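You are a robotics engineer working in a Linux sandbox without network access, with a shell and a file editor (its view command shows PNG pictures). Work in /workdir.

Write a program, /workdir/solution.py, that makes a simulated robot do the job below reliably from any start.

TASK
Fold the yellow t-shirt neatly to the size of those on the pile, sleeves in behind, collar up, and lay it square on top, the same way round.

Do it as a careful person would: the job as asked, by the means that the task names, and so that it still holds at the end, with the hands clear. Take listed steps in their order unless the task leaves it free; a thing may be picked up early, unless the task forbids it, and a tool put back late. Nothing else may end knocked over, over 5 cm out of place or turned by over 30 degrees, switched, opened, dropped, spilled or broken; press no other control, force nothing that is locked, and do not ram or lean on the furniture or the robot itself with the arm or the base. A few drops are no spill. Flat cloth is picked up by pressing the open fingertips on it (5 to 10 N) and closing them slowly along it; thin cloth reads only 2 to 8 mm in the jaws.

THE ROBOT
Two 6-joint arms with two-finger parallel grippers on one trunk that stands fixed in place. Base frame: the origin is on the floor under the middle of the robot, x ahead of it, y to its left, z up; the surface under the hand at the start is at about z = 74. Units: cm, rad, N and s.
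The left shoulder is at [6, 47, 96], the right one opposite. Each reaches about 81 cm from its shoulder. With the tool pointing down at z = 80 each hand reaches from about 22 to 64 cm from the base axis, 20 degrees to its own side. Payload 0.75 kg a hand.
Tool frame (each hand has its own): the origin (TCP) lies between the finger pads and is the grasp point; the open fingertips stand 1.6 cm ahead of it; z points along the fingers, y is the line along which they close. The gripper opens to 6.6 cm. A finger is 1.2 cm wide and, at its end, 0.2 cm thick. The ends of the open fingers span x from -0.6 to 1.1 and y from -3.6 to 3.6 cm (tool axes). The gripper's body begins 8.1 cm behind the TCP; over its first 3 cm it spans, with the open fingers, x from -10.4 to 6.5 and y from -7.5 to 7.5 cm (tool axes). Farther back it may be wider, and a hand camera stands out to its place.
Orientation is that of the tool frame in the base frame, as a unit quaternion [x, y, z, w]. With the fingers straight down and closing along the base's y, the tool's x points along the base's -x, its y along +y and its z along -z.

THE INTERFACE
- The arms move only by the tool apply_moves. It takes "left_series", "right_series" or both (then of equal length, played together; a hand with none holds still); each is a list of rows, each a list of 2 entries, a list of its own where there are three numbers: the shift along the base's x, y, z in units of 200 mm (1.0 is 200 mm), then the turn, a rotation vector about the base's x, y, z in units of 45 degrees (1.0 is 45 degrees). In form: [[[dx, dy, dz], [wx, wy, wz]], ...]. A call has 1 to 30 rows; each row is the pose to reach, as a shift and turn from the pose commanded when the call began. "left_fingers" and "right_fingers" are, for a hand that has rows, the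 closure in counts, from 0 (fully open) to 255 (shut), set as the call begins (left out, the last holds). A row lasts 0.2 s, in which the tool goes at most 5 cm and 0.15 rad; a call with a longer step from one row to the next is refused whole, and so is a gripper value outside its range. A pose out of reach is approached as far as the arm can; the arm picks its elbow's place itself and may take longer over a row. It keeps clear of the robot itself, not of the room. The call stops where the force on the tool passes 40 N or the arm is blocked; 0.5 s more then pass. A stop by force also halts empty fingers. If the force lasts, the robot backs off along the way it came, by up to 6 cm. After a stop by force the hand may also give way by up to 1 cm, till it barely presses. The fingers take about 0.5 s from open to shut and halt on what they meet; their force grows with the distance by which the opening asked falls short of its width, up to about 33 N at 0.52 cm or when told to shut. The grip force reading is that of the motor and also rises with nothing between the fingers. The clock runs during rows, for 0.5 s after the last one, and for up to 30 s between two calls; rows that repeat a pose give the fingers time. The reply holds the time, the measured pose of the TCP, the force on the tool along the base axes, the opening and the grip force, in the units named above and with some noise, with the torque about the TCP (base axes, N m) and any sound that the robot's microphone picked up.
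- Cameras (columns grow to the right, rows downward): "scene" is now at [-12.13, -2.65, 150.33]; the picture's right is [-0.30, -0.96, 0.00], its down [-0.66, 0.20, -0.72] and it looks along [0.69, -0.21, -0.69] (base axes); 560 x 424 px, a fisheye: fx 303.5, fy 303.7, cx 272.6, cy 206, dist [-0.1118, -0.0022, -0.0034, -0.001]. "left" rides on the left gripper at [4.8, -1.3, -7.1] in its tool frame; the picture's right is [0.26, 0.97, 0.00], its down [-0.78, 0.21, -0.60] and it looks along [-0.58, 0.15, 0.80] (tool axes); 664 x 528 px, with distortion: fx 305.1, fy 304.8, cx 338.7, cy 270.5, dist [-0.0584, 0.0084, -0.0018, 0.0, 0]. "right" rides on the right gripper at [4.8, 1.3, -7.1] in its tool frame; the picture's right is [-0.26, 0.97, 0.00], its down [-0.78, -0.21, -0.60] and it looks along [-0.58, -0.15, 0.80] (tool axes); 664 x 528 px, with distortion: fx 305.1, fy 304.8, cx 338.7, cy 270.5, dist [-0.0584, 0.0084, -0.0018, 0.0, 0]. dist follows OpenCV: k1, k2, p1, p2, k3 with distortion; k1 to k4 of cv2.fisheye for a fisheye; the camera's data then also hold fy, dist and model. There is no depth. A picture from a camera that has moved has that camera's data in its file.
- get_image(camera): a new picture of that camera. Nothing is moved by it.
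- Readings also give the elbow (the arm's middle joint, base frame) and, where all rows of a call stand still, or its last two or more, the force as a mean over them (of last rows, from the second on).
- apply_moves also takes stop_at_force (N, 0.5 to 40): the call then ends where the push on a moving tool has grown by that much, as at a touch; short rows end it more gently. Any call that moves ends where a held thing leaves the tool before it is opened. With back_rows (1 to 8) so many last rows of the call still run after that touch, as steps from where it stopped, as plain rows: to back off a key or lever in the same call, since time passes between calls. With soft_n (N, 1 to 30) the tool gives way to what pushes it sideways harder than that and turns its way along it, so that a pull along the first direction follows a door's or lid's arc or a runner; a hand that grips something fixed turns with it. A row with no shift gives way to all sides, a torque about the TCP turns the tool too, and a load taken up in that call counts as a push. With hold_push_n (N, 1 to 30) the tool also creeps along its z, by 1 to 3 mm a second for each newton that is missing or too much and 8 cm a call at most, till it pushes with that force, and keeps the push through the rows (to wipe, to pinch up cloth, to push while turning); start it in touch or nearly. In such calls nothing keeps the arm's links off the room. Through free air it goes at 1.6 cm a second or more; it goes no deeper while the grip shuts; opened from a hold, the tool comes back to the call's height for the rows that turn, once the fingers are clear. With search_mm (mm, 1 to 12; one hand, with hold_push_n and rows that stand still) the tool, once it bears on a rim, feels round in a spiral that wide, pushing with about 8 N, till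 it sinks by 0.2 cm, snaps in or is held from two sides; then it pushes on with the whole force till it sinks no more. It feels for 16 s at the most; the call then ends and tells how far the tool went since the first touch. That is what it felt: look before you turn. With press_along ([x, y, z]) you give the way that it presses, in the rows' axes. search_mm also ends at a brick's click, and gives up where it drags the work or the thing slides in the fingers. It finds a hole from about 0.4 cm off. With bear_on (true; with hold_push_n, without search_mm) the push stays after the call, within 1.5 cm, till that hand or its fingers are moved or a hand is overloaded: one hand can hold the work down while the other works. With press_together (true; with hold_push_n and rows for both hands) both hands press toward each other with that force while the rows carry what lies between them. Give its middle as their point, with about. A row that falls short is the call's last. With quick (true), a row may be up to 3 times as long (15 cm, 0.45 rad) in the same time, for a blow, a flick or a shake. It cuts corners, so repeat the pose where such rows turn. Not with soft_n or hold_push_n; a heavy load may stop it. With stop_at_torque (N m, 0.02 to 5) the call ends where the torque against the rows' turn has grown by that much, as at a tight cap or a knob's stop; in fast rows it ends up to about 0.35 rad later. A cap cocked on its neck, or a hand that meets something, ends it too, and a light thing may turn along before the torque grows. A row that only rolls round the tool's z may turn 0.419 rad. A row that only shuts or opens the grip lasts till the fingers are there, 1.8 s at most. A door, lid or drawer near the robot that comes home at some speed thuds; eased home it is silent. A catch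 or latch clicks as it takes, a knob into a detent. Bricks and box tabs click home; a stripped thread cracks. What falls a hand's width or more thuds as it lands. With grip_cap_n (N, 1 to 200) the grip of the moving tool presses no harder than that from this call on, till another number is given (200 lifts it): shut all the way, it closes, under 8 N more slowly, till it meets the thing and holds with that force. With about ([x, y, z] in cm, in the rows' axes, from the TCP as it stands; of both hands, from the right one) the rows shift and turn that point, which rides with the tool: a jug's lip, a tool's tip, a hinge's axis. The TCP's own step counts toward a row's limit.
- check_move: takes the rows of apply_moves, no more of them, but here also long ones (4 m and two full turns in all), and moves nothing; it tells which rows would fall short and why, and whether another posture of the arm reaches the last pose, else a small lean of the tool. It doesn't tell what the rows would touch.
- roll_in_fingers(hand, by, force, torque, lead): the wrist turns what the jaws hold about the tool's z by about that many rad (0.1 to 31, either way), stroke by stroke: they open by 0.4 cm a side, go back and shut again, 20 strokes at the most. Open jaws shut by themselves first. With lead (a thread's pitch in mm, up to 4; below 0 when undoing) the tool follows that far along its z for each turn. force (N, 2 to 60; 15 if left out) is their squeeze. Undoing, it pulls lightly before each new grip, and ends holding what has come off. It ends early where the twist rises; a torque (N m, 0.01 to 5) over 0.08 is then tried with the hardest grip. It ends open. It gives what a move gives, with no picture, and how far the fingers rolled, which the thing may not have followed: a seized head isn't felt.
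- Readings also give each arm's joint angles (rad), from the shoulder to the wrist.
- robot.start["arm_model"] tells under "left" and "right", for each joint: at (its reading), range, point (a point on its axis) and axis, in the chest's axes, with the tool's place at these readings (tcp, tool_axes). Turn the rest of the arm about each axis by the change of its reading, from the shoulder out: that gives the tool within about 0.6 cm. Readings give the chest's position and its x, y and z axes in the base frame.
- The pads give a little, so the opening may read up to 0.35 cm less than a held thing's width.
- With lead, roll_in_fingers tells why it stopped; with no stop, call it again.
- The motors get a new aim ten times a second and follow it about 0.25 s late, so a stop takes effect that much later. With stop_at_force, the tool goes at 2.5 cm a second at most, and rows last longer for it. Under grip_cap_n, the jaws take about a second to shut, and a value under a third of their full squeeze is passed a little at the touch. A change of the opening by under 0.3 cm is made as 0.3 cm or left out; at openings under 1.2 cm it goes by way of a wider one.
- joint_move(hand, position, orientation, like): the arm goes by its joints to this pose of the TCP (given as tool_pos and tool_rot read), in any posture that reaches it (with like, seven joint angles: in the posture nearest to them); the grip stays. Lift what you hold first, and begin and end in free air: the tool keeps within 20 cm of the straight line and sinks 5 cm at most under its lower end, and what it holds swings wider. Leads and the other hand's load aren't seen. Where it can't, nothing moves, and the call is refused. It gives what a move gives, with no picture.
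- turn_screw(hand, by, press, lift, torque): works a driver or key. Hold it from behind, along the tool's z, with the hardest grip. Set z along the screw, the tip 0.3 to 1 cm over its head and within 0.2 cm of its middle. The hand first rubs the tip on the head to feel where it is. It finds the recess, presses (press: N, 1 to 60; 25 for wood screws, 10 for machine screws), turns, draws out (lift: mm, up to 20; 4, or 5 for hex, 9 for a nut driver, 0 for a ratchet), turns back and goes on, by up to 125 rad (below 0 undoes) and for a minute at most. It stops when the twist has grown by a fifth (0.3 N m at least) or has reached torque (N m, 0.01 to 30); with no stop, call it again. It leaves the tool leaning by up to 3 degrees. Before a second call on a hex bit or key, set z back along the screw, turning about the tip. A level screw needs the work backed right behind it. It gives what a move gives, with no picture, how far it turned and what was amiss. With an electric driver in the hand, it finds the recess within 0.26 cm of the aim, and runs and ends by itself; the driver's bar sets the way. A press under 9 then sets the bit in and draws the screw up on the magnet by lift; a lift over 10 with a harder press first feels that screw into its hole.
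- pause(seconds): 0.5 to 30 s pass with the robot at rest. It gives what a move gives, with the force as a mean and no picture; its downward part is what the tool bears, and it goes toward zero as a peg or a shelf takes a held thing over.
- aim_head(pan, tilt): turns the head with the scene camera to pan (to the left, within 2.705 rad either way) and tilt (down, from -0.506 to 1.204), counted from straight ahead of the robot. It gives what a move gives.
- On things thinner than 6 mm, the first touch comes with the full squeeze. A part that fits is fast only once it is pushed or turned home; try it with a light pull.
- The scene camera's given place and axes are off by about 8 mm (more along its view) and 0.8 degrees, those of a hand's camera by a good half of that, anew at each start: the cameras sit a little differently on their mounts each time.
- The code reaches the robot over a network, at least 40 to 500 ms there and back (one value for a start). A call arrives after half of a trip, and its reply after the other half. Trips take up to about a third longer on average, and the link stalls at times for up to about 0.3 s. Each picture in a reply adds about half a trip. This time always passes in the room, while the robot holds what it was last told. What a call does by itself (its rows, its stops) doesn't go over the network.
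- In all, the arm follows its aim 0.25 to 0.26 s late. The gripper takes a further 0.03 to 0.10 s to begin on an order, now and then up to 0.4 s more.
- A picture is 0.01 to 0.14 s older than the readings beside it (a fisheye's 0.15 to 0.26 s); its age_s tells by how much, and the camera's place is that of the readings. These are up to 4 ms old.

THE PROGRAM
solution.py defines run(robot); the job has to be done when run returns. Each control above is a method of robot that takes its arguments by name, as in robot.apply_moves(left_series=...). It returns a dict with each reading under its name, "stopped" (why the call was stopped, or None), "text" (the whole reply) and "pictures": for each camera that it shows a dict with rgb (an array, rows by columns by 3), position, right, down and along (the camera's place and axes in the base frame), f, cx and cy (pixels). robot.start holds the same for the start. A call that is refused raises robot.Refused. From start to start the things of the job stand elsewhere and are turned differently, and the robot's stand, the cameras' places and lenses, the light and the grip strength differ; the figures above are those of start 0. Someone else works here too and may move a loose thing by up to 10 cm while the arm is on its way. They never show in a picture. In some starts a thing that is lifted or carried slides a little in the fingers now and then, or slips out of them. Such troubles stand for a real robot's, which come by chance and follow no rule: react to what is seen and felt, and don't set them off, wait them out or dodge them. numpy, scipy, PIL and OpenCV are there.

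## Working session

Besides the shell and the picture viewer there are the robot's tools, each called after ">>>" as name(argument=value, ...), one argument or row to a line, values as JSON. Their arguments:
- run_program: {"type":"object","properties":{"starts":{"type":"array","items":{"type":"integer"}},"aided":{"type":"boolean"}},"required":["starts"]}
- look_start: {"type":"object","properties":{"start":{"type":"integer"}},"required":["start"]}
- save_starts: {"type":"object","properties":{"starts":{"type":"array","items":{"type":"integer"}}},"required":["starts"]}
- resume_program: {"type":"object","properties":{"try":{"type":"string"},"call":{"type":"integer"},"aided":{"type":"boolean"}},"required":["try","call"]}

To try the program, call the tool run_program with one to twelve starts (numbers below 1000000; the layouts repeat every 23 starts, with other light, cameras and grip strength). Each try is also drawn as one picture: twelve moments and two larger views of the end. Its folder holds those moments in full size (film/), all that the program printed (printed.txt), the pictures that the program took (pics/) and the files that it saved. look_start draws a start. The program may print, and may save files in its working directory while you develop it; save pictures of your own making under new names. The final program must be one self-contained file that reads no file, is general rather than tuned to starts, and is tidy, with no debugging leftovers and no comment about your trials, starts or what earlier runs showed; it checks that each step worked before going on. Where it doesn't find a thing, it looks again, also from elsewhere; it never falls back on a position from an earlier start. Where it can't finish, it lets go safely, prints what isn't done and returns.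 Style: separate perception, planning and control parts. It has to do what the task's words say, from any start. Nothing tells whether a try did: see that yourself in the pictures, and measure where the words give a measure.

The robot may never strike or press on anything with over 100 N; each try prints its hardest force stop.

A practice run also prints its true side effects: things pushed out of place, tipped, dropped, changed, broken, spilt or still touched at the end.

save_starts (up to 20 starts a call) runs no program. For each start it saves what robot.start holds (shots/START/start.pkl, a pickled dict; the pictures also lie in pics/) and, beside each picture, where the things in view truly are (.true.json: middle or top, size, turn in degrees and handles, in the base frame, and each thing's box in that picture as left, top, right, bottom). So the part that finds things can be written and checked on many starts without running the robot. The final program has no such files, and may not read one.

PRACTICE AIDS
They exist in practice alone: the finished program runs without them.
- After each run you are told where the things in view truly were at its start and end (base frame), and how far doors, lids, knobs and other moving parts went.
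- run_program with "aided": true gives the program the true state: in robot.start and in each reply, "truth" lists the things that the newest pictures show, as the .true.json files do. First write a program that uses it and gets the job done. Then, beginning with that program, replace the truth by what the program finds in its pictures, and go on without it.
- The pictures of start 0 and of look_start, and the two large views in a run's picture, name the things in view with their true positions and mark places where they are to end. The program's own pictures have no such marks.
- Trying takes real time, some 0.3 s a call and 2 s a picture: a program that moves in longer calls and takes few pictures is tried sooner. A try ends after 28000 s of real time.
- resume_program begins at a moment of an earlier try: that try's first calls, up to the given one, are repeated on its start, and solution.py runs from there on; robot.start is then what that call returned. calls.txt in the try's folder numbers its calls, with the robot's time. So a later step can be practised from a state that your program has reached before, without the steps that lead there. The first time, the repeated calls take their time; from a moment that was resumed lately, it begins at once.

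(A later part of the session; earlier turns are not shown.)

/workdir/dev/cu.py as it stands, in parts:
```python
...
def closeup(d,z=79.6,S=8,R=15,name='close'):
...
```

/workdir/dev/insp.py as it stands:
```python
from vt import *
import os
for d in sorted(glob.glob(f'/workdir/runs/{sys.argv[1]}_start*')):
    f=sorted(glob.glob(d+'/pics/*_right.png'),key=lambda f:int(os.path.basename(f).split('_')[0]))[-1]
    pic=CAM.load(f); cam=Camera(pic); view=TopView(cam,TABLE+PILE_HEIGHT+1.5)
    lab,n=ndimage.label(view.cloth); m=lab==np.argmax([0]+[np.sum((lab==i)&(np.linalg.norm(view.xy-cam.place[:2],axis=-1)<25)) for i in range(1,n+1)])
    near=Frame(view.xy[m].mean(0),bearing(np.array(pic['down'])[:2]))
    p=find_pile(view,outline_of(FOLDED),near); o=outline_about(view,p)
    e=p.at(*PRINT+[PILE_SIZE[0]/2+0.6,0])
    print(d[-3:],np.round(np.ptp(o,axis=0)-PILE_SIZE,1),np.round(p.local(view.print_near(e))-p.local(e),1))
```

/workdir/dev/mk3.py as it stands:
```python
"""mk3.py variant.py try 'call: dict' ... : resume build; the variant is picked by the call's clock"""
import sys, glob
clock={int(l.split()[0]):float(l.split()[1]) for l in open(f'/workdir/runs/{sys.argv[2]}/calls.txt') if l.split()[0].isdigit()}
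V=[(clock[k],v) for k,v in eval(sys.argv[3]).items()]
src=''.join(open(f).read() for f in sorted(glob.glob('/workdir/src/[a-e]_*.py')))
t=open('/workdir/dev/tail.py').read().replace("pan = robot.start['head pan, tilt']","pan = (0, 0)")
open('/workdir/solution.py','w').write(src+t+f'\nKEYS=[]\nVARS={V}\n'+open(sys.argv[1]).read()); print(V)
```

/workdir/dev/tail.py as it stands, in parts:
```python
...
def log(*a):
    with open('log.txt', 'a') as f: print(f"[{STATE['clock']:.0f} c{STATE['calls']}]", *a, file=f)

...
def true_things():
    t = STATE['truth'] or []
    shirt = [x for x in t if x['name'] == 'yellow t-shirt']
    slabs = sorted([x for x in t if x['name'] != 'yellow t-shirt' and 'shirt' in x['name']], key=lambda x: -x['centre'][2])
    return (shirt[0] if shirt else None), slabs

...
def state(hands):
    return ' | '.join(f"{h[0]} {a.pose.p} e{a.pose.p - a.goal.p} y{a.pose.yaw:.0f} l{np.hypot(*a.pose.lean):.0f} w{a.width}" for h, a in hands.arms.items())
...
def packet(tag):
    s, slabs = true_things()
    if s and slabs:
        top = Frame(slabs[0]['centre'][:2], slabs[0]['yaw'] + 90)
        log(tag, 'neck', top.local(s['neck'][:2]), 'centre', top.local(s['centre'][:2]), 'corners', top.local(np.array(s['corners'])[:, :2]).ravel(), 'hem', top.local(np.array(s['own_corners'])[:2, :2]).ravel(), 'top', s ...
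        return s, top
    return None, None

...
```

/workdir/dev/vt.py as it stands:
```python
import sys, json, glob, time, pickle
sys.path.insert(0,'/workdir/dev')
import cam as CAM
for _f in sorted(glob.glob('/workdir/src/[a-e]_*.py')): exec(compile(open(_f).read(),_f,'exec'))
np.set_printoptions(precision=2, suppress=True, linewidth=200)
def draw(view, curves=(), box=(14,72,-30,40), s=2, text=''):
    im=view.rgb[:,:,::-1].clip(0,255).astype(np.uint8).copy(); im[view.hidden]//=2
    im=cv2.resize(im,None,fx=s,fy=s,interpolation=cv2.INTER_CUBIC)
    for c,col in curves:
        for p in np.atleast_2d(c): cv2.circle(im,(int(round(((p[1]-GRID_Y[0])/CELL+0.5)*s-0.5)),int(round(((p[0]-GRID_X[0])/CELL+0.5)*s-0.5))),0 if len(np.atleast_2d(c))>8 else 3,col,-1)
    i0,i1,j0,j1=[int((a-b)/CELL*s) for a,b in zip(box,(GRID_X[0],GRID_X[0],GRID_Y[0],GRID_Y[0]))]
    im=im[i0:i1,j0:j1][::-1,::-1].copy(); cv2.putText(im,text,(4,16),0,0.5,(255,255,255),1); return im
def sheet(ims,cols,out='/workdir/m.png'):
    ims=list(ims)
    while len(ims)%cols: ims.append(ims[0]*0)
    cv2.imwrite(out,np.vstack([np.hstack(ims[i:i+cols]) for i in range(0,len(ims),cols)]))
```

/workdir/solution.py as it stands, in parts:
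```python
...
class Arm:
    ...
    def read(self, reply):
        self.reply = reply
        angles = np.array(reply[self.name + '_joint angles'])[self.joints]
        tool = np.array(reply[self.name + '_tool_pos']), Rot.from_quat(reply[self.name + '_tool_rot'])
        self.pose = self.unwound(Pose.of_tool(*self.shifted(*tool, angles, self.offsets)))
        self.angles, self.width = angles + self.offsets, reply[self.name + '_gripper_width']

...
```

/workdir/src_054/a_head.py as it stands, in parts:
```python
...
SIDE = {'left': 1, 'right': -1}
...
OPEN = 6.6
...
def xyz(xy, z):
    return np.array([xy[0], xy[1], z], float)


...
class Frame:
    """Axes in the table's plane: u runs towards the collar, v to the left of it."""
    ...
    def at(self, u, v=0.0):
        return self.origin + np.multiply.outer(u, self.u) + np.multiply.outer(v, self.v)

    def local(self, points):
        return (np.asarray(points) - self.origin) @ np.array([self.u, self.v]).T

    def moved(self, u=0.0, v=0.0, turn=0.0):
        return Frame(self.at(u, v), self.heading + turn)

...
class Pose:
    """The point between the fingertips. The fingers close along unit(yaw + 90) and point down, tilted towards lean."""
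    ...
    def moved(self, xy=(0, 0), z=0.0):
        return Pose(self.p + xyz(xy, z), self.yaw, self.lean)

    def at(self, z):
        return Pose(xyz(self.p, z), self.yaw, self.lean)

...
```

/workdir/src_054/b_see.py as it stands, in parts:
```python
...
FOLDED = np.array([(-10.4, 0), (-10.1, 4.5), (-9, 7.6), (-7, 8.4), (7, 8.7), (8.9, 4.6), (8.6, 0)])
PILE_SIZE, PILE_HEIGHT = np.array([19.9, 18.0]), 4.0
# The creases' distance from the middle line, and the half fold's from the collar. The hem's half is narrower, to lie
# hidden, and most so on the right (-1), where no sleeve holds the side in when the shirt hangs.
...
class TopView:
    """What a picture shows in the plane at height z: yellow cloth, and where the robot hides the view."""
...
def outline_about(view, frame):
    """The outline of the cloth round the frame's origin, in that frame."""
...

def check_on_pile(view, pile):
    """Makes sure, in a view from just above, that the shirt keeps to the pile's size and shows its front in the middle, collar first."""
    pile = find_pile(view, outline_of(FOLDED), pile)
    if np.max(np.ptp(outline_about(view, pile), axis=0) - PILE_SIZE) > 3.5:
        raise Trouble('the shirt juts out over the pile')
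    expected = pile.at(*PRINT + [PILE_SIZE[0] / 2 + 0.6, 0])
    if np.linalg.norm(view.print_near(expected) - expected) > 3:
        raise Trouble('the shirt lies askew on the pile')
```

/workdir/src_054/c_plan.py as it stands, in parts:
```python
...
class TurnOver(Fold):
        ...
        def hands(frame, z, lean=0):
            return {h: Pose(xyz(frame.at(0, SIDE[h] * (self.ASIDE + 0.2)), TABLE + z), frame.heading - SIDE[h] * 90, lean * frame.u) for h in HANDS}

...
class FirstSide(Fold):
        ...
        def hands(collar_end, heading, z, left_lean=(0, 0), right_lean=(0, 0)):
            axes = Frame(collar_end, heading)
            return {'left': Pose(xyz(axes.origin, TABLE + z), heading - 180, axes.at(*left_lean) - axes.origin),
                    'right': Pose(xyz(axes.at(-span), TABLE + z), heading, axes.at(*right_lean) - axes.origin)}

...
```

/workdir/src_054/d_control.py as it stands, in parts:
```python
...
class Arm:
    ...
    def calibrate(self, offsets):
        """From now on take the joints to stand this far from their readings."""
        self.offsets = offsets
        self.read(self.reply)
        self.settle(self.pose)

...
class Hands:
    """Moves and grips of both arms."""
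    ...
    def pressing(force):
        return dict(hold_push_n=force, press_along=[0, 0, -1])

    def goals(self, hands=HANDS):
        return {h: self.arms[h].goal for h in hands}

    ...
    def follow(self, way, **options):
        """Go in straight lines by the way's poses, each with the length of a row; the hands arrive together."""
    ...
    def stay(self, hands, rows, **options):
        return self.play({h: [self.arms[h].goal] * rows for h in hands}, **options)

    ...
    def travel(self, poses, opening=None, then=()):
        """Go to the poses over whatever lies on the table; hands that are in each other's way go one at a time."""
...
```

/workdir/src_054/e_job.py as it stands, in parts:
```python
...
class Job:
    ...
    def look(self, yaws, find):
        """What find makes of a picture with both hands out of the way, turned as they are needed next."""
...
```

```bash
cd /workdir && ls runs/054_start556/film; sed -n '96,125p' runs/054_start556/calls.txt | awk '{printf "%s:%s:%s  ", $1,$2,substr($4,1,3)}'; python - <<'E'
import cv2,glob,numpy as np
d='/workdir/runs/054_start556'
a=cv2.imread(d+'/pics/140_right.png'); b=cv2.imread(d+'/pics/116_scene.png'); c=cv2.imread(d+'/pics/138_scene.png')
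def crop(im,box): 
    x0,y0,x1,y1=box; return cv2.resize(im[y0:y1,x0:x1],(528,528),interpolation=cv2.INTER_CUBIC)
cv2.imwrite('/workdir/m.png',np.hstack([a,crop(b,(285,195,405,315)),crop(c,(350,190,470,310))]))
E
```

```text
00_0s.png
01_11s.png
02_24s.png
03_47s.png
04_59s.png
05_85s.png
06_96s.png
07_117s.png
08_134s.png
09_156s.png
10_183s.png
11_207s.png
96:164.9:app  97:166.5:app  98:171.8:app  99:173.2:app  100:173.4:get  101:177.1:app  102:178.7:app  103:179.5:app  104:180.5:app  105:182.0:app  106:183.4:app  107:184.8:app  108:186.3:app  109:187.9:app  110:190.1:app  111:190.2:get  112:193.5:app  113:195.1:app  114:195.9:app  115:196.9:app  116:198.1:app  117:199.3:app  118:200.9:app  119:202.9:app  120:203.0:get  121:206.5:app  122:206.5:get  
```

View /workdir/m.png

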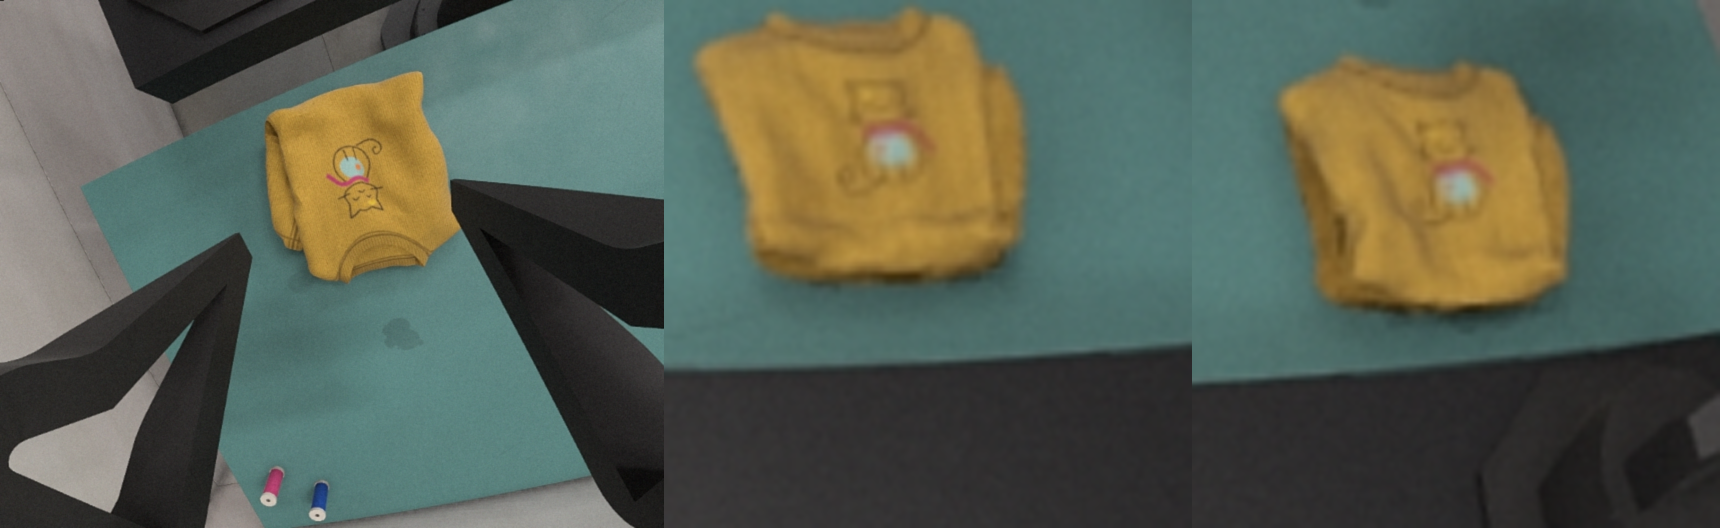

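```bash
cd /workdir && cat > dev/w19.py <<'E'
USE_TRUTH = False
VARIANTS = VARS
def variant(v):
    return dict(V=v)
def plain_run(robot):
    var = min(VARIANTS, key=lambda e: abs(e[0] - robot.start['clock']))[1]; log('var', var, robot.start['clock'])
    job = Job(robot); job.hands.travel({h: Pose([38, SIDE[h] * 30, 102], p.yaw) for h, p in job.hands.goals().items()}); job.calibrate(); job.heading = 15
    job.look((-90, 90), lambda c: c); s, slabs = true_things(); packet('before')
    pile = job.pile = job.home = Frame(slabs[0]['centre'][:2], slabs[0]['yaw'] + 90)
    job.pile_level += 0.7
    job.pile_outline = job.look((-90, 90), lambda camera: outline_about(TopView(camera, job.pile_level), job.pile))
    for side, h, u in var['at']:
        def pose(v): return Pose(xyz(pile.at(u, side * v), var['z']), pile.heading - side * 90, -side * var['lean'] * pile.v)
        job.hands.travel({h: pose(14)}, OPEN)
        job.hands.follow([({h: pose(13)}, 1.5)]); log('start', state(job.hands))
        job.hands.follow([({h: pose(var['end'])}, 1.0), ({h: pose(var['end'])}, 1.0)]); log('end', state(job.hands), pile.local(job.arms[h].pose.p[:2]))
        job.hands.follow([({h: pose(12)}, 1.5), ({h: pose(13).at(88)}, 3)])
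    job.look((-90, 90), lambda c: c)
E
python dev/mk3.py dev/w19.py 054_start556 "{98:dict(z=76.5,end=8.8,lean=0,at=[(-1,'right',1),(1,'left',4)]),99:dict(z=78.3,end=7.8,lean=0,at=[(-1,'right',1),(1,'left',4)]),100:dict(z=78.3,end=7.0,lean=35,at=[(-1,'right',1)])}"
```

```text
[(171.8, {'z': 76.5, 'end': 8.8, 'lean': 0, 'at': [(-1, 'right', 1), (1, 'left', 4)]}), (173.2, {'z': 78.3, 'end': 7.8, 'lean': 0, 'at': [(-1, 'right', 1), (1, 'left', 4)]}), (173.4, {'z': 78.3, 'end': 7.0, 'lean': 35, 'at': [(-1, 'right', 1)]})]
```

>>> resume_program(
  try="054_start556",
  call=98,
  aided=true,
)

```text
start 556: the program ran to its end; ended at 217 s after 29 calls; force stops 0; side effects: hw pile was pushed out of place; picture: runs/058_start556/film.png
truly, at the start (base frame, cm): yellow t-shirt middle [45.6, -6.0, 74.2], its own corners (two of the hem, then the upper outer ends) [[25.1, -21.1, 74.2], [25.1, 9.1, 74.3], [55.7, 17.0, 74.3], [55.7, -29.0, 74.3]], the middle of its top edge [63.6, -6.0, 74.2], 100% lying open; folded yellow t-shirt middle [35.7, -41.7, 77.0], turned -95.0 degrees; folded yellow t-shirt middle [36.2, -42.4, 75.0], turned -97.0 degrees
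truly, at the end (base frame, cm): yellow t-shirt middle [35.8, -17.8, 79.3], its own corners (two of the hem, then the upper outer ends) [[42.0, -10.4, 78.6], [41.9, -26.8, 79.4], [41.5, -18.5, 78.4], [41.0, -16.8, 78.5]], the middle of its top edge [46.8, -17.7, 77.7], 33% lying open; folded yellow t-shirt middle [36.5, -18.1, 77.0], turned -91.0 degrees; folded yellow t-shirt middle [37.3, -19.0, 75.0], turned -91.0 degrees
```

>>> resume_program(
  try="054_start556",
  call=99,
  aided=true,
)

```text
start 556: the program ran to its end; ended at 219 s after 30 calls; force stops 0; side effects: hw pile was pushed out of place; picture: runs/059_start556/film.png
truly, at the start (base frame, cm): yellow t-shirt middle [45.6, -6.0, 74.2], its own corners (two of the hem, then the upper outer ends) [[25.1, -21.1, 74.2], [25.1, 9.1, 74.3], [55.7, 17.0, 74.3], [55.7, -29.0, 74.3]], the middle of its top edge [63.6, -6.0, 74.2], 100% lying open; folded yellow t-shirt middle [35.7, -41.7, 77.0], turned -95.0 degrees; folded yellow t-shirt middle [36.2, -42.4, 75.0], turned -97.0 degrees
truly, at the end (base frame, cm): yellow t-shirt middle [35.7, -18.3, 79.3], its own corners (two of the hem, then the upper outer ends) [[41.8, -10.9, 78.5], [41.8, -27.0, 79.5], [41.4, -19.0, 78.4], [41.0, -17.4, 78.5]], the middle of its top edge [46.8, -18.1, 77.7], 33% lying open; folded yellow t-shirt middle [36.4, -18.8, 77.0], turned -91.0 degrees; folded yellow t-shirt middle [37.3, -19.6, 75.0], turned -91.0 degrees
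```

>>> resume_program(
  try="054_start556",
  call=100,
  aided=true,
)

```text
start 556: the program ran to its end; ended at 210 s after 26 calls; force stops 0; side effects: hw pile was pushed out of place; picture: runs/060_start556/film.png
truly, at the start (base frame, cm): yellow t-shirt middle [45.6, -6.0, 74.2], its own corners (two of the hem, then the upper outer ends) [[25.1, -21.1, 74.2], [25.1, 9.1, 74.3], [55.7, 17.0, 74.3], [55.7, -29.0, 74.3]], the middle of its top edge [63.6, -6.0, 74.2], 100% lying open; folded yellow t-shirt middle [35.7, -41.7, 77.0], turned -95.0 degrees; folded yellow t-shirt middle [36.2, -42.4, 75.0], turned -97.0 degrees
truly, at the end (base frame, cm): yellow t-shirt middle [35.9, -16.6, 79.3], its own corners (two of the hem, then the upper outer ends) [[42.0, -9.2, 78.6], [41.8, -25.4, 79.7], [41.6, -17.3, 78.4], [41.1, -15.6, 78.5]], the middle of its top edge [46.9, -16.4, 77.7], 33% lying open; folded yellow t-shirt middle [36.5, -16.9, 77.0], turned -90.0 degrees; folded yellow t-shirt middle [37.4, -18.2, 75.0], turned -91.0 degrees
```

```bash
cd /workdir && for r in 058 059 060; do grep -E "var |before|start|\] end|END|STOP|Trace" runs/${r}_start556/log.txt | cut -c1-230; echo; done; python - <<'E'
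import sys; sys.path.insert(0,'/workdir/dev'); sys.argv=['x']
import cu, cv2, numpy as np
cv2.imwrite('/workdir/m.png',np.hstack([cu.closeup(f'/workdir/runs/{r}_start556',S=13) for r in ('058','059','060')]))
E
```

```text
[0 c0] var {'z': 76.5, 'end': 8.8, 'lean': 0, 'at': [(-1, 'right', 1), (1, 'left', 4)]} 171.8
[190 c12] before neck [10.4  0.7] centre [-0.6  0.3] corners [ 7.4 11.4 -9.5  8.2 -8.7 -8.7  9.1 -8. ] hem [ 5.4  7.8  5.5 -9.3] top 81.8
[194 c16] start l [ 38.2  40.1 102.3] e[0.2 0.1 0.3] y-90 l0 w4.99 | r [ 37.4 -30.9  76.3] e[-0.  -0.2 -0.2] y90 l0 w6.6
[196 c17] end l [ 38.2  40.1 102.3] e[0.2 0.1 0.3] y-90 l0 w4.99 | r [ 37.4 -26.5  76.5] e[0. 0. 0.] y90 l0 w6.6 [ 1.  -8.8]
[203 c20] start l [40.3 -4.5 75.8] e[-0.1  0.2 -0.7] y-90 l8 w6.59 | r [ 37.8 -30.6  88.4] e[0.4 0.1 0.4] y90 l1 w6.6
[205 c21] end l [40.5 -9.  76.7] e[ 0.1 -0.1  0.2] y-90 l19 w6.59 | r [ 37.9 -30.5  88.4] e[0.5 0.2 0.4] y90 l1 w6.6 [4.1 8.7]
[216 c29] END neck [10.3  0.6] centre [-0.7  0.3] corners [ 7.9 10.3 -9.6  8.2 -9.3 -8.3  8.9 -8. ] hem [ 5.4  7.8  5.6 -8.6] top 81.7

[0 c0] var {'z': 78.3, 'end': 7.8, 'lean': 0, 'at': [(-1, 'right', 1), (1, 'left', 4)]} 173.2
[192 c13] before neck [10.4  0.7] centre [-0.6  0.3] corners [ 7.4 11.4 -9.5  8.2 -8.7 -8.7  9.1 -8. ] hem [ 5.4  7.8  5.5 -9.3] top 81.8
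[196 c17] start l [ 38.2  40.1 102.4] e[0.2 0.1 0.4] y-90 l0 w4.99 | r [ 37.5 -30.7  78. ] e[ 0.1 -0.  -0.3] y90 l0 w6.6
[198 c18] end l [ 38.2  40.1 102.4] e[0.2 0.1 0.4] y-90 l0 w4.99 | r [ 37.5 -25.6  78.3] e[ 0.1 -0.1  0. ] y90 l0 w6.6 [ 1.1 -7.9]
[205 c21] start l [40.2 -4.6 77.9] e[-0.2  0.1 -0.4] y-90 l8 w6.59 | r [ 37.6 -30.7  88.3] e[ 0.2 -0.   0.3] y90 l0 w6.6
[207 c22] end l [41.  -9.7 78.2] e[ 0.6  0.2 -0.1] y-90 l21 w6.59 | r [ 37.6 -30.7  88.4] e[0.2 0.  0.4] y90 l1 w6.6 [4.6 8. ]
[219 c30] END neck [10.4  0.9] centre [-0.7  0.5] corners [ 7.7 10.8 -9.6  8.3 -8.8 -8.5 10.  -6.7] hem [ 5.3  8.   5.5 -8.1] top 81.7

[0 c0] var {'z': 78.3, 'end': 7.0, 'lean': 35, 'at': [(-1, 'right', 1)]} 173.4
[192 c13] before neck [10.4  0.7] centre [-0.6  0.3] corners [ 7.4 11.4 -9.5  8.2 -8.7 -8.7  9.1 -8. ] hem [ 5.4  7.8  5.5 -9.3] top 81.8
[197 c17] start l [ 38.2  40.  102.4] e[0.2 0.  0.4] y-90 l0 w4.99 | r [ 37.2 -30.6  77.9] e[-0.2  0.1 -0.4] y90 l35 w6.6
[199 c18] end l [ 38.2  40.  102.4] e[0.2 0.  0.4] y-90 l0 w4.99 | r [ 37.8 -24.8  78.5] e[ 0.4 -0.1  0.2] y90 l35 w6.6 [ 1.4 -7.1]
[210 c26] END neck [10.4  0.5] centre [-0.6  0.3] corners [ 7.5 11.3 -9.4  8.3 -9.1 -8.2  8.9 -8.1] hem [ 5.5  7.7  5.3 -8.5] top 81.7
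```

View /workdir/m.png

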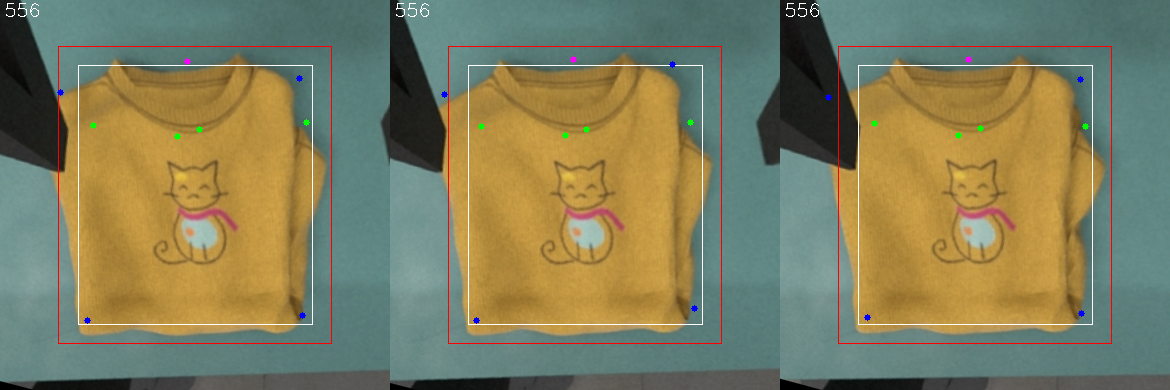

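```bash
cd /workdir && for d in runs/052_* runs/053_* runs/05[5-8]_*; do echo -n "${d:5:3} ${d: -3} "; grep -E "\] outline" $d/log.txt | head -1 | cut -d']' -f2- | tr -d '\n'; grep -E "\] packet" $d/log.txt | head -1 | sed -E 's/.*corners/ corners/; s/top.*pile moved/ moved/'; done
```

```text
052 502  outline [-10.6  -9.9] [11.  10.6] corners [  7.3  10.5 -10.1   8.3  -9.7  -7.5   9.1  -8.2] hem [ 4.6  7.5  3.9 -5.3]  moved [ 0.2 -0.1 -0.1]
052 503  outline [-10.6  -9.8] [11.5 11.1] corners [  8.3  10.6  -9.2   7.9 -10.3  -6.9   8.9  -8.9] hem [ 5.5  3.7  4.6 -4.3]  moved [-0.  -0.1 -1.1]
052 513  outline [-10.4  -8.9] [11.7  9.9] corners [-10.1   6.9  -9.7  -6.9   9.1  -8.    7.7   9.7] hem [ 3.4  3.1  3.6 -5.5]  moved [ 0.2  0.  -1.1]
052 514  outline [-10.4 -10.1] [11.  10.3] corners [ 8.8 10.2 -8.7  8.1 -9.8 -5.5  8.5 -8.8] hem [ 8.   5.2  5.1 -4.8]  moved [-0.1 -0.8  0.4]
052 516  outline [-10.5 -10.2] [11.1  9.2] corners [  8.8   8.4 -10.1   7.2  -9.1  -5.9   8.1  -9.2] hem [ 5.5  3.8  5.  -5. ]  moved [ 0.1 -0.1 -1. ]
052 517  outline [-10.2  -9.8] [10.9 10.8] corners [ 6.6 11.1 -9.5  7.9 -9.1 -7.   8.7 -9. ] hem [ 6.2  7.4  4.  -4.8]  moved [ 0.   0.1 -0.6]
052 519  outline [-10.1 -10. ] [12.  11.6] corners [ 7.4 11.5 -9.6  7.6 -9.5 -7.4 10.2 -6.9] hem [ 5.4  5.7  3.9 -6.1]  moved [ 0.   0.1 -0.2]
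052 530  outline [-10.2  -8.7] [11.1 10.2] corners [-10.    7.6  -9.4  -6.7   8.8  -8.5   8.6   9.8] hem [ 6.   5.8  6.5 -1. ]  moved [ 0.2 -0.1 -0.3]
052 531  outline [-10.3 -11.5] [11.4  9.4] corners [  8.4  10.1  -9.4   8.1 -10.1  -6.8   7.   -9.5] hem [ 5.8  6.1  5.1 -5.2]  moved [ 0.3 -0.2 -0.7]
052 532  outline [-10.4 -10.5] [10.7 10.1] corners [ 8.3  9.8 -9.7  8.6 -9.7 -6.   7.6 -9.6] hem [ 4.9  4.7  5.3 -4.3]  moved [ 0.2 -0.2 -0. ]
052 533  outline [-10.6  -9.9] [10.9  9.5] corners [ 8.8  8.9 -9.8  7.2 -8.9 -6.9 10.4 -5.6] hem [ 3.5  5.4  4.7 -5.5]  moved [ 0.4 -0.1 -0.4]
052 534  outline [-10.1 -11.6] [10.6  9.5] corners [  8.4   9.7 -10.    8.9  -9.9  -7.6   7.6  -9.9] hem [ 5.3  6.2  4.8 -6.1]  moved [ 0.  -0.4 -0.9]
053 540  outline [-10.6 -10.7] [11.3  9. ] corners [ -9.1   7.1  -9.5  -6.    8.  -10.5   9.3   8.3] hem [ 6.9  3.8  5.7 -5.7]  moved [-0.1  0.2 -0.3]
053 541  outline [-10.2  -9.5] [11.1  9.4] corners [ 9.3  8.9 -9.7  7.5 -8.6 -7.6  8.  -8.7] hem [ 5.1  4.7  5.5 -4.4]  moved [-0.1  0.  -0.5]
053 542  outline [-10.7 -10.5] [11.  10.1] corners [ 8.6 10.1 -9.1  8.2 -9.1 -7.4  9.3 -8.7] hem [ 6.1  2.3  4.4 -8.3]  moved [ 0.2  0.2 -0.8]
053 543  outline [-10.5  -9.7] [11.1 10. ] corners [ 8.1 10.1 -9.5  8.1 -9.7 -6.8  8.1 -8.3] hem [ 5.5  3.7  4.7 -5.5]  moved [ 0.4 -0.1 -0.1]
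053 544  outline [-10.5  -9.7] [10.7  9.6] corners [  7.5   9.6 -10.1   7.   -9.6  -6.    8.6  -8.3] hem [ 6.2  2.8  5.1 -4.8]  moved [ 0.1 -0.1 -0.1]
053 545  outline [-10.8 -10.1] [10.9  9.9] corners [  8.3   9.4  -9.8   6.6 -10.1  -6.3   8.9 -10. ] hem [ 6.   5.6  4.3 -2.7]  moved [ 0.1  0.2 -0.6]
053 546  outline [-10.4 -10.4] [10.8 10.9] corners [ -9.3   7.5  -9.3  -7.3   7.2 -10.    7.9  10.8] hem [ 5.8  4.1  6.2 -3.6]  moved [0.1 0.3 0.3]
053 547  outline [-10.4 -10.4] [11.   9.2] corners [ 9.4  8.9 -7.8  8.3 -9.9 -6.7  8.4 -9.1] hem [ 7.3  5.7  4.1 -4.3]  moved [ 0.2 -0.  -1.3]
053 548  outline [-10.7  -9.6] [11.3 10.1] corners [  7.9   9.8 -10.6   6.1  -9.5  -6.7  10.7  -5.9] hem [ 6.3  5.6  5.5 -6. ]  moved [ 0.  -0.2  0.1]
053 549  outline [-10.4 -11.4] [10.9  9.1] corners [  8.9   7.9  -9.5   7.1 -10.2  -6.5   8.6  -8.8] hem [ 6.2  2.4  5.7 -4.9]  moved [-0.1 -0.2 -0.9]
053 550  outline [-10.5  -9.7] [10.7 10.3] corners [  6.4   9.7 -10.3   7.1  -9.   -6.9   8.2  -9.1] hem [ 4.3  6.7  6.5 -3.7]  moved [ 0.2 -0.2 -0.2]
053 559  outline [-10.6  -9.9] [10.7 10.6] corners [-9.8  6.3 -9.3 -7.3  8.8 -9.9  7.9 10.2] hem [ 5.8  5.1  4.6 -7.2]  moved [-0.   0.1 -0. ]
055 556  outline [-10.4 -10.9] [11.3 11. ] corners [ 7.2 10.8 -9.3  7.4 -8.5 -9.4  8.8 -9.2] hem [ 5.6  7.1  5.  -6.5]  moved [ 0.2 -0.1 -0.5]
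056 556  outline [-10.4 -11.4] [11.7 11. ] corners [ -9.4   7.9  -9.6  -8.4   7.3 -10.9   7.2  10.3] hem [ 5.5  8.3  5.3 -5.5]  moved [ 0.2 -0.1 -0.4]
057 556  outline [-10.5 -10.7] [11.6 11.2] corners [-9.3  8.3 -8.8 -8.8  8.2 -9.3  7.2 11.1] hem [ 4.9  6.5  6.  -7.4]  moved [ 0.1 -0.1 -0.5]
058 556  outline [-10.6 -11. ] [11.3 11.6] corners [ 7.4 11.4 -9.5  8.2 -8.7 -8.7  9.1 -8. ] hem [ 5.4  7.8  5.5 -9.3]  moved [0. 0. 0.]
```

```bash
cd /workdir && cat > dev/w20.py <<'E'
USE_TRUTH = False
VARIANTS = VARS
def variant(v):
    return dict(V=v)
def plain_run(robot):
    var = min(VARIANTS, key=lambda e: abs(e[0] - robot.start['clock']))[1]; log('var', var, robot.start['clock'])
    job = Job(robot); job.hands.travel({h: Pose([38, SIDE[h] * 30, 102], p.yaw) for h, p in job.hands.goals().items()}); job.calibrate(); job.heading = 15
    job.look((-90, 90), lambda c: c); s, slabs = true_things(); packet('before')
    pile = job.pile = job.home = Frame(slabs[0]['centre'][:2], slabs[0]['yaw'] + 90)
    job.pile_level += 0.7
    outline = job.pile_outline = job.look((-90, 90), lambda camera: outline_about(TopView(camera, job.pile_level), job.pile))
    h = 'right'
    for side in var['sides']:
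        u, v = outline[np.argmax(side * outline[:, 1])]; log('peak', u, v)
        def pose(far, z=76.5): return Pose(xyz(pile.at(np.clip(u, -5, 7.5), side * (far + 0.85) + 0.25), z), pile.heading + 90)
        job.hands.travel({h: pose(13)}, var['opening'])
        for k in range(var['times']):
            job.hands.follow([({h: pose(var['end'])}, 1.0), ({h: pose(var['end'])}, 1.0)]); log('end', state(job.hands), pile.local(job.arms[h].pose.p[:2]))
            job.hands.follow([({h: pose(11.5)}, 1.0)])
        job.hands.follow([({h: pose(12, 88)}, 3)])
    for u, v in var.get('pats', ()):
        p = Pose(xyz(pile.at(u, v), 82.5), pile.heading)
        job.hands.travel({h: p}, OPEN)
        job.hands.stay([h], 12, **Hands.pressing(4)); log('pat', state(job.hands))
        job.hands.follow([({h: job.arms[h].goal.moved(z=6)}, 1.5)])
    job.look((-90, 90), lambda c: c)
E
python dev/mk3.py dev/w20.py 054_start556 "{98:dict(sides=(-1,1),end=8.2,opening=3,times=1),99:dict(sides=(-1,1),end=8.0,opening=4,times=3),100:dict(sides=(),pats=[(-7.5,2),(-7.5,-2)])}"
```

```text
[(171.8, {'sides': (-1, 1), 'end': 8.2, 'opening': 3, 'times': 1}), (173.2, {'sides': (-1, 1), 'end': 8.0, 'opening': 4, 'times': 3}), (173.4, {'sides': (), 'pats': [(-7.5, 2), (-7.5, -2)]})]
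```

>>> resume_program(
  try="054_start556",
  call=98,
  aided=true,
)

```text
start 556: the program ran to its end; ended at 215 s after 29 calls; force stops 0; side effects: hw pile was pushed out of place; picture: runs/061_start556/film.png
truly, at the start (base frame, cm): yellow t-shirt middle [45.6, -6.0, 74.2], its own corners (two of the hem, then the upper outer ends) [[25.1, -21.1, 74.2], [25.1, 9.1, 74.3], [55.7, 17.0, 74.3], [55.7, -29.0, 74.3]], the middle of its top edge [63.6, -6.0, 74.2], 100% lying open; folded yellow t-shirt middle [35.7, -41.7, 77.0], turned -95.0 degrees; folded yellow t-shirt middle [36.2, -42.4, 75.0], turned -97.0 degrees
truly, at the end (base frame, cm): yellow t-shirt middle [35.4, -18.3, 79.4], its own corners (two of the hem, then the upper outer ends) [[41.8, -11.7, 78.9], [41.1, -27.6, 79.4], [41.0, -19.1, 78.4], [40.6, -17.5, 78.5]], the middle of its top edge [46.4, -18.4, 77.7], 33% lying open; folded yellow t-shirt middle [36.0, -18.5, 77.0], turned -93.0 degrees; folded yellow t-shirt middle [37.0, -19.2, 75.0], turned -92.0 degrees
```

>>> resume_program(
  try="054_start556",
  call=99,
  aided=true,
)

```text
start 556: the program ran to its end; ended at 230 s after 38 calls; force stops 0; side effects: hw pile was pushed out of place; picture: runs/062_start556/film.png
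truly, at the start (base frame, cm): yellow t-shirt middle [45.6, -6.0, 74.2], its own corners (two of the hem, then the upper outer ends) [[25.1, -21.1, 74.2], [25.1, 9.1, 74.3], [55.7, 17.0, 74.3], [55.7, -29.0, 74.3]], the middle of its top edge [63.6, -6.0, 74.2], 100% lying open; folded yellow t-shirt middle [35.7, -41.7, 77.0], turned -95.0 degrees; folded yellow t-shirt middle [36.2, -42.4, 75.0], turned -97.0 degrees
truly, at the end (base frame, cm): yellow t-shirt middle [35.1, -18.8, 79.3], its own corners (two of the hem, then the upper outer ends) [[42.0, -12.3, 78.8], [40.0, -28.9, 79.1], [40.6, -20.0, 78.4], [40.3, -18.3, 78.5]], the middle of its top edge [46.0, -19.6, 77.7], 33% lying open; folded yellow t-shirt middle [35.7, -18.9, 77.0], turned -95.0 degrees; folded yellow t-shirt middle [36.9, -19.1, 75.0], turned -92.0 degrees
```

>>> resume_program(
  try="054_start556",
  call=100,
  aided=true,
)

```text
start 556: the program ran to its end; ended at 218 s after 28 calls; force stops 0; side effects: hw pile was pushed out of place; picture: runs/063_start556/film.png
truly, at the start (base frame, cm): yellow t-shirt middle [45.6, -6.0, 74.2], its own corners (two of the hem, then the upper outer ends) [[25.1, -21.1, 74.2], [25.1, 9.1, 74.3], [55.7, 17.0, 74.3], [55.7, -29.0, 74.3]], the middle of its top edge [63.6, -6.0, 74.2], 100% lying open; folded yellow t-shirt middle [35.7, -41.7, 77.0], turned -95.0 degrees; folded yellow t-shirt middle [36.2, -42.4, 75.0], turned -97.0 degrees
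truly, at the end (base frame, cm): yellow t-shirt middle [35.8, -17.4, 79.3], its own corners (two of the hem, then the upper outer ends) [[41.8, -9.9, 78.6], [41.9, -27.0, 79.2], [41.4, -18.0, 78.4], [41.0, -16.3, 78.6]], the middle of its top edge [46.8, -17.0, 77.7], 35% lying open; folded yellow t-shirt middle [36.4, -17.7, 77.0], turned -90.0 degrees; folded yellow t-shirt middle [37.3, -18.8, 75.0], turned -90.0 degrees
```

```bash
cd /workdir && for r in 061 062 063; do grep -E "var |peak|\] pat|END|STOP|Trace" runs/${r}_start556/log.txt | cut -c1-200; echo; done; python - <<'E'
import sys; sys.path.insert(0,'/workdir/dev'); sys.argv=['x']
import cu, cv2, numpy as np
cv2.imwrite('/workdir/m.png',np.hstack([cu.closeup(f'/workdir/runs/{r}_start556',S=13) for r in ('061','062','063')]))
E
```

```text
[0 c0] var {'sides': (-1, 1), 'end': 8.2, 'opening': 3, 'times': 1} 171.8
[190 c14] peak 2.9505371141687315 -11.011554419695381
[198 c18] peak 5.901876496614109 11.583084814448782
[214 c29] END neck [10.4  0.6] centre [-0.6  0.2] corners [ 7.4 11.  -9.5  8.3 -8.8 -8.8  9.  -8. ] hem [ 5.4  7.1  5.6 -8.8] top 81.7

[0 c0] var {'sides': (-1, 1), 'end': 8.0, 'opening': 4, 'times': 3} 173.2
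[193 c15] peak 2.9505371141687315 -11.011554419695381
[206 c23] peak 6.700000000000002 11.604740410711477
[230 c38] END neck [10.3  0.2] centre [-0.6  0. ] corners [ 8.5 10.1 -9.5  8.2 -9.  -8.8  8.9 -8.5] hem [ 5.7  7.1  5.2 -9.6] top 81.7

[0 c0] var {'sides': (), 'pats': [(-7.5, 2), (-7.5, -2)]} 173.4
[200 c17] pat l [ 38.2  40.1 102.5] e[0.2 0.1 0.5] y-90 l1 w4.99 | r [ 28.8 -15.6  80. ] e[0. 0. 0.] y-0 l0 w6.6
[206 c20] pat l [ 38.2  40.1 102.5] e[0.2 0.1 0.5] y-90 l1 w4.99 | r [ 28.8 -19.9  80.3] e[0. 0. 0.] y-0 l0 w6.6
[217 c28] END neck [10.4  0.7] centre [-0.6  0.3] corners [ 7.4 11.4 -9.7  8.3 -9.4 -8.3  9.1 -8. ] hem [ 5.4  7.8  5.5 -9.3] top 81.5
```

View /workdir/m.png

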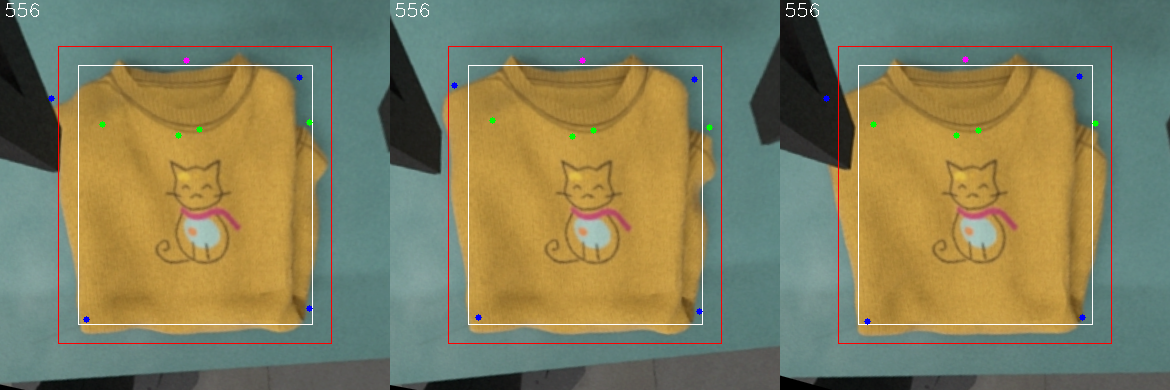

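```bash
cd /workdir && python - <<'E'
f='src/b_see.py'; s=open(f).read()
old="""    if np.max(np.ptp(outline_about(view, pile), axis=0) - PILE_SIZE) > 3.5:
"""
new="""    if np.any(np.ptp(outline_about(view, pile), axis=0) > PILE_SIZE + TOLERANCE + [bulge, 0]):
"""
assert old in s
s=s.replace(old,new)
old='''def check_on_pile(view, pile):
    """Makes sure, in a view from just above, that the shirt keeps to the pile's size and shows its front in the middle, collar first."""
'''
new='''def check_on_pile(view, pile, bulge=0.7):
    """Makes sure, in a view from just above, that the shirt keeps to the pile's size and shows its front in the middle, collar first.

    The half fold stands nearer to the camera, which makes the shirt look longer by the bulge.
    """
'''
assert old in s
s=s.replace(old,new)
old="""expected) - expected) > 3:"""
assert old in s
s=s.replace(old,"expected) - expected) > TOLERANCE:")
old="PILE_SIZE, PILE_HEIGHT = np.array([19.9, 18.0]), 4.0\n"
assert old in s
s=s.replace(old,"PILE_SIZE, PILE_HEIGHT, TOLERANCE = np.array([19.9, 18.0]), 4.0, 2.5\n")
open(f,'w').write(s)
E
cat src/[a-e]_*.py > solution.py; diff <(cat src_054/[a-e]_*.py) solution.py; cat >> dev/insp.py <<'E'
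    try: check_on_pile(view,near)
    except Trouble as t: print('   ->',t)
E
python dev/insp.py 054; python -m pyflakes solution.py 2>/dev/null; rm -rf src_064; cp -r src src_064
```

```text
116c116
< PILE_SIZE, PILE_HEIGHT = np.array([19.9, 18.0]), 4.0
---
> PILE_SIZE, PILE_HEIGHT, TOLERANCE = np.array([19.9, 18.0]), 4.0, 2.5
404,405c404,408
< def check_on_pile(view, pile):
<     """Makes sure, in a view from just above, that the shirt keeps to the pile's size and shows its front in the middle, collar first."""
---
> def check_on_pile(view, pile, bulge=0.7):
>     """Makes sure, in a view from just above, that the shirt keeps to the pile's size and shows its front in the middle, collar first.
> 
>     The half fold stands nearer to the camera, which makes the shirt look longer by the bulge.
>     """
407c410
<     if np.max(np.ptp(outline_about(view, pile), axis=0) - PILE_SIZE) > 3.5:
---
>     if np.any(np.ptp(outline_about(view, pile), axis=0) > PILE_SIZE + TOLERANCE + [bulge, 0]):
410c413
<     if np.linalg.norm(view.print_near(expected) - expected) > 3:
---
>     if np.linalg.norm(view.print_near(expected) - expected) > TOLERANCE:
551 [2.2 0.9] [-1.   0.2]
552 [1.9 0.6] [-0.3 -0.2]
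553 [1.3 0.8] [-0.6 -0. ]
554 [ 1.1 -0.5] [-0.   0.4]
555 [ 0.6 -0.7] [-0.5  0.1]
556 [1.4 3. ] [ 0.  -0.2]
   -> the shirt juts out over the pile
557 [0.9 0.2] [ 0.3 -0.6]
558 [0.9 0.6] [-0.3 -0.4]
560 [1.1 1. ] [0.1 0.2]
561 [0.9 0.7] [-0.8 -0.6]
562 [2.6 1.5] [0.5 0.4]
582 [ 1.3 -0.1] [ 0.1 -0.3]
```

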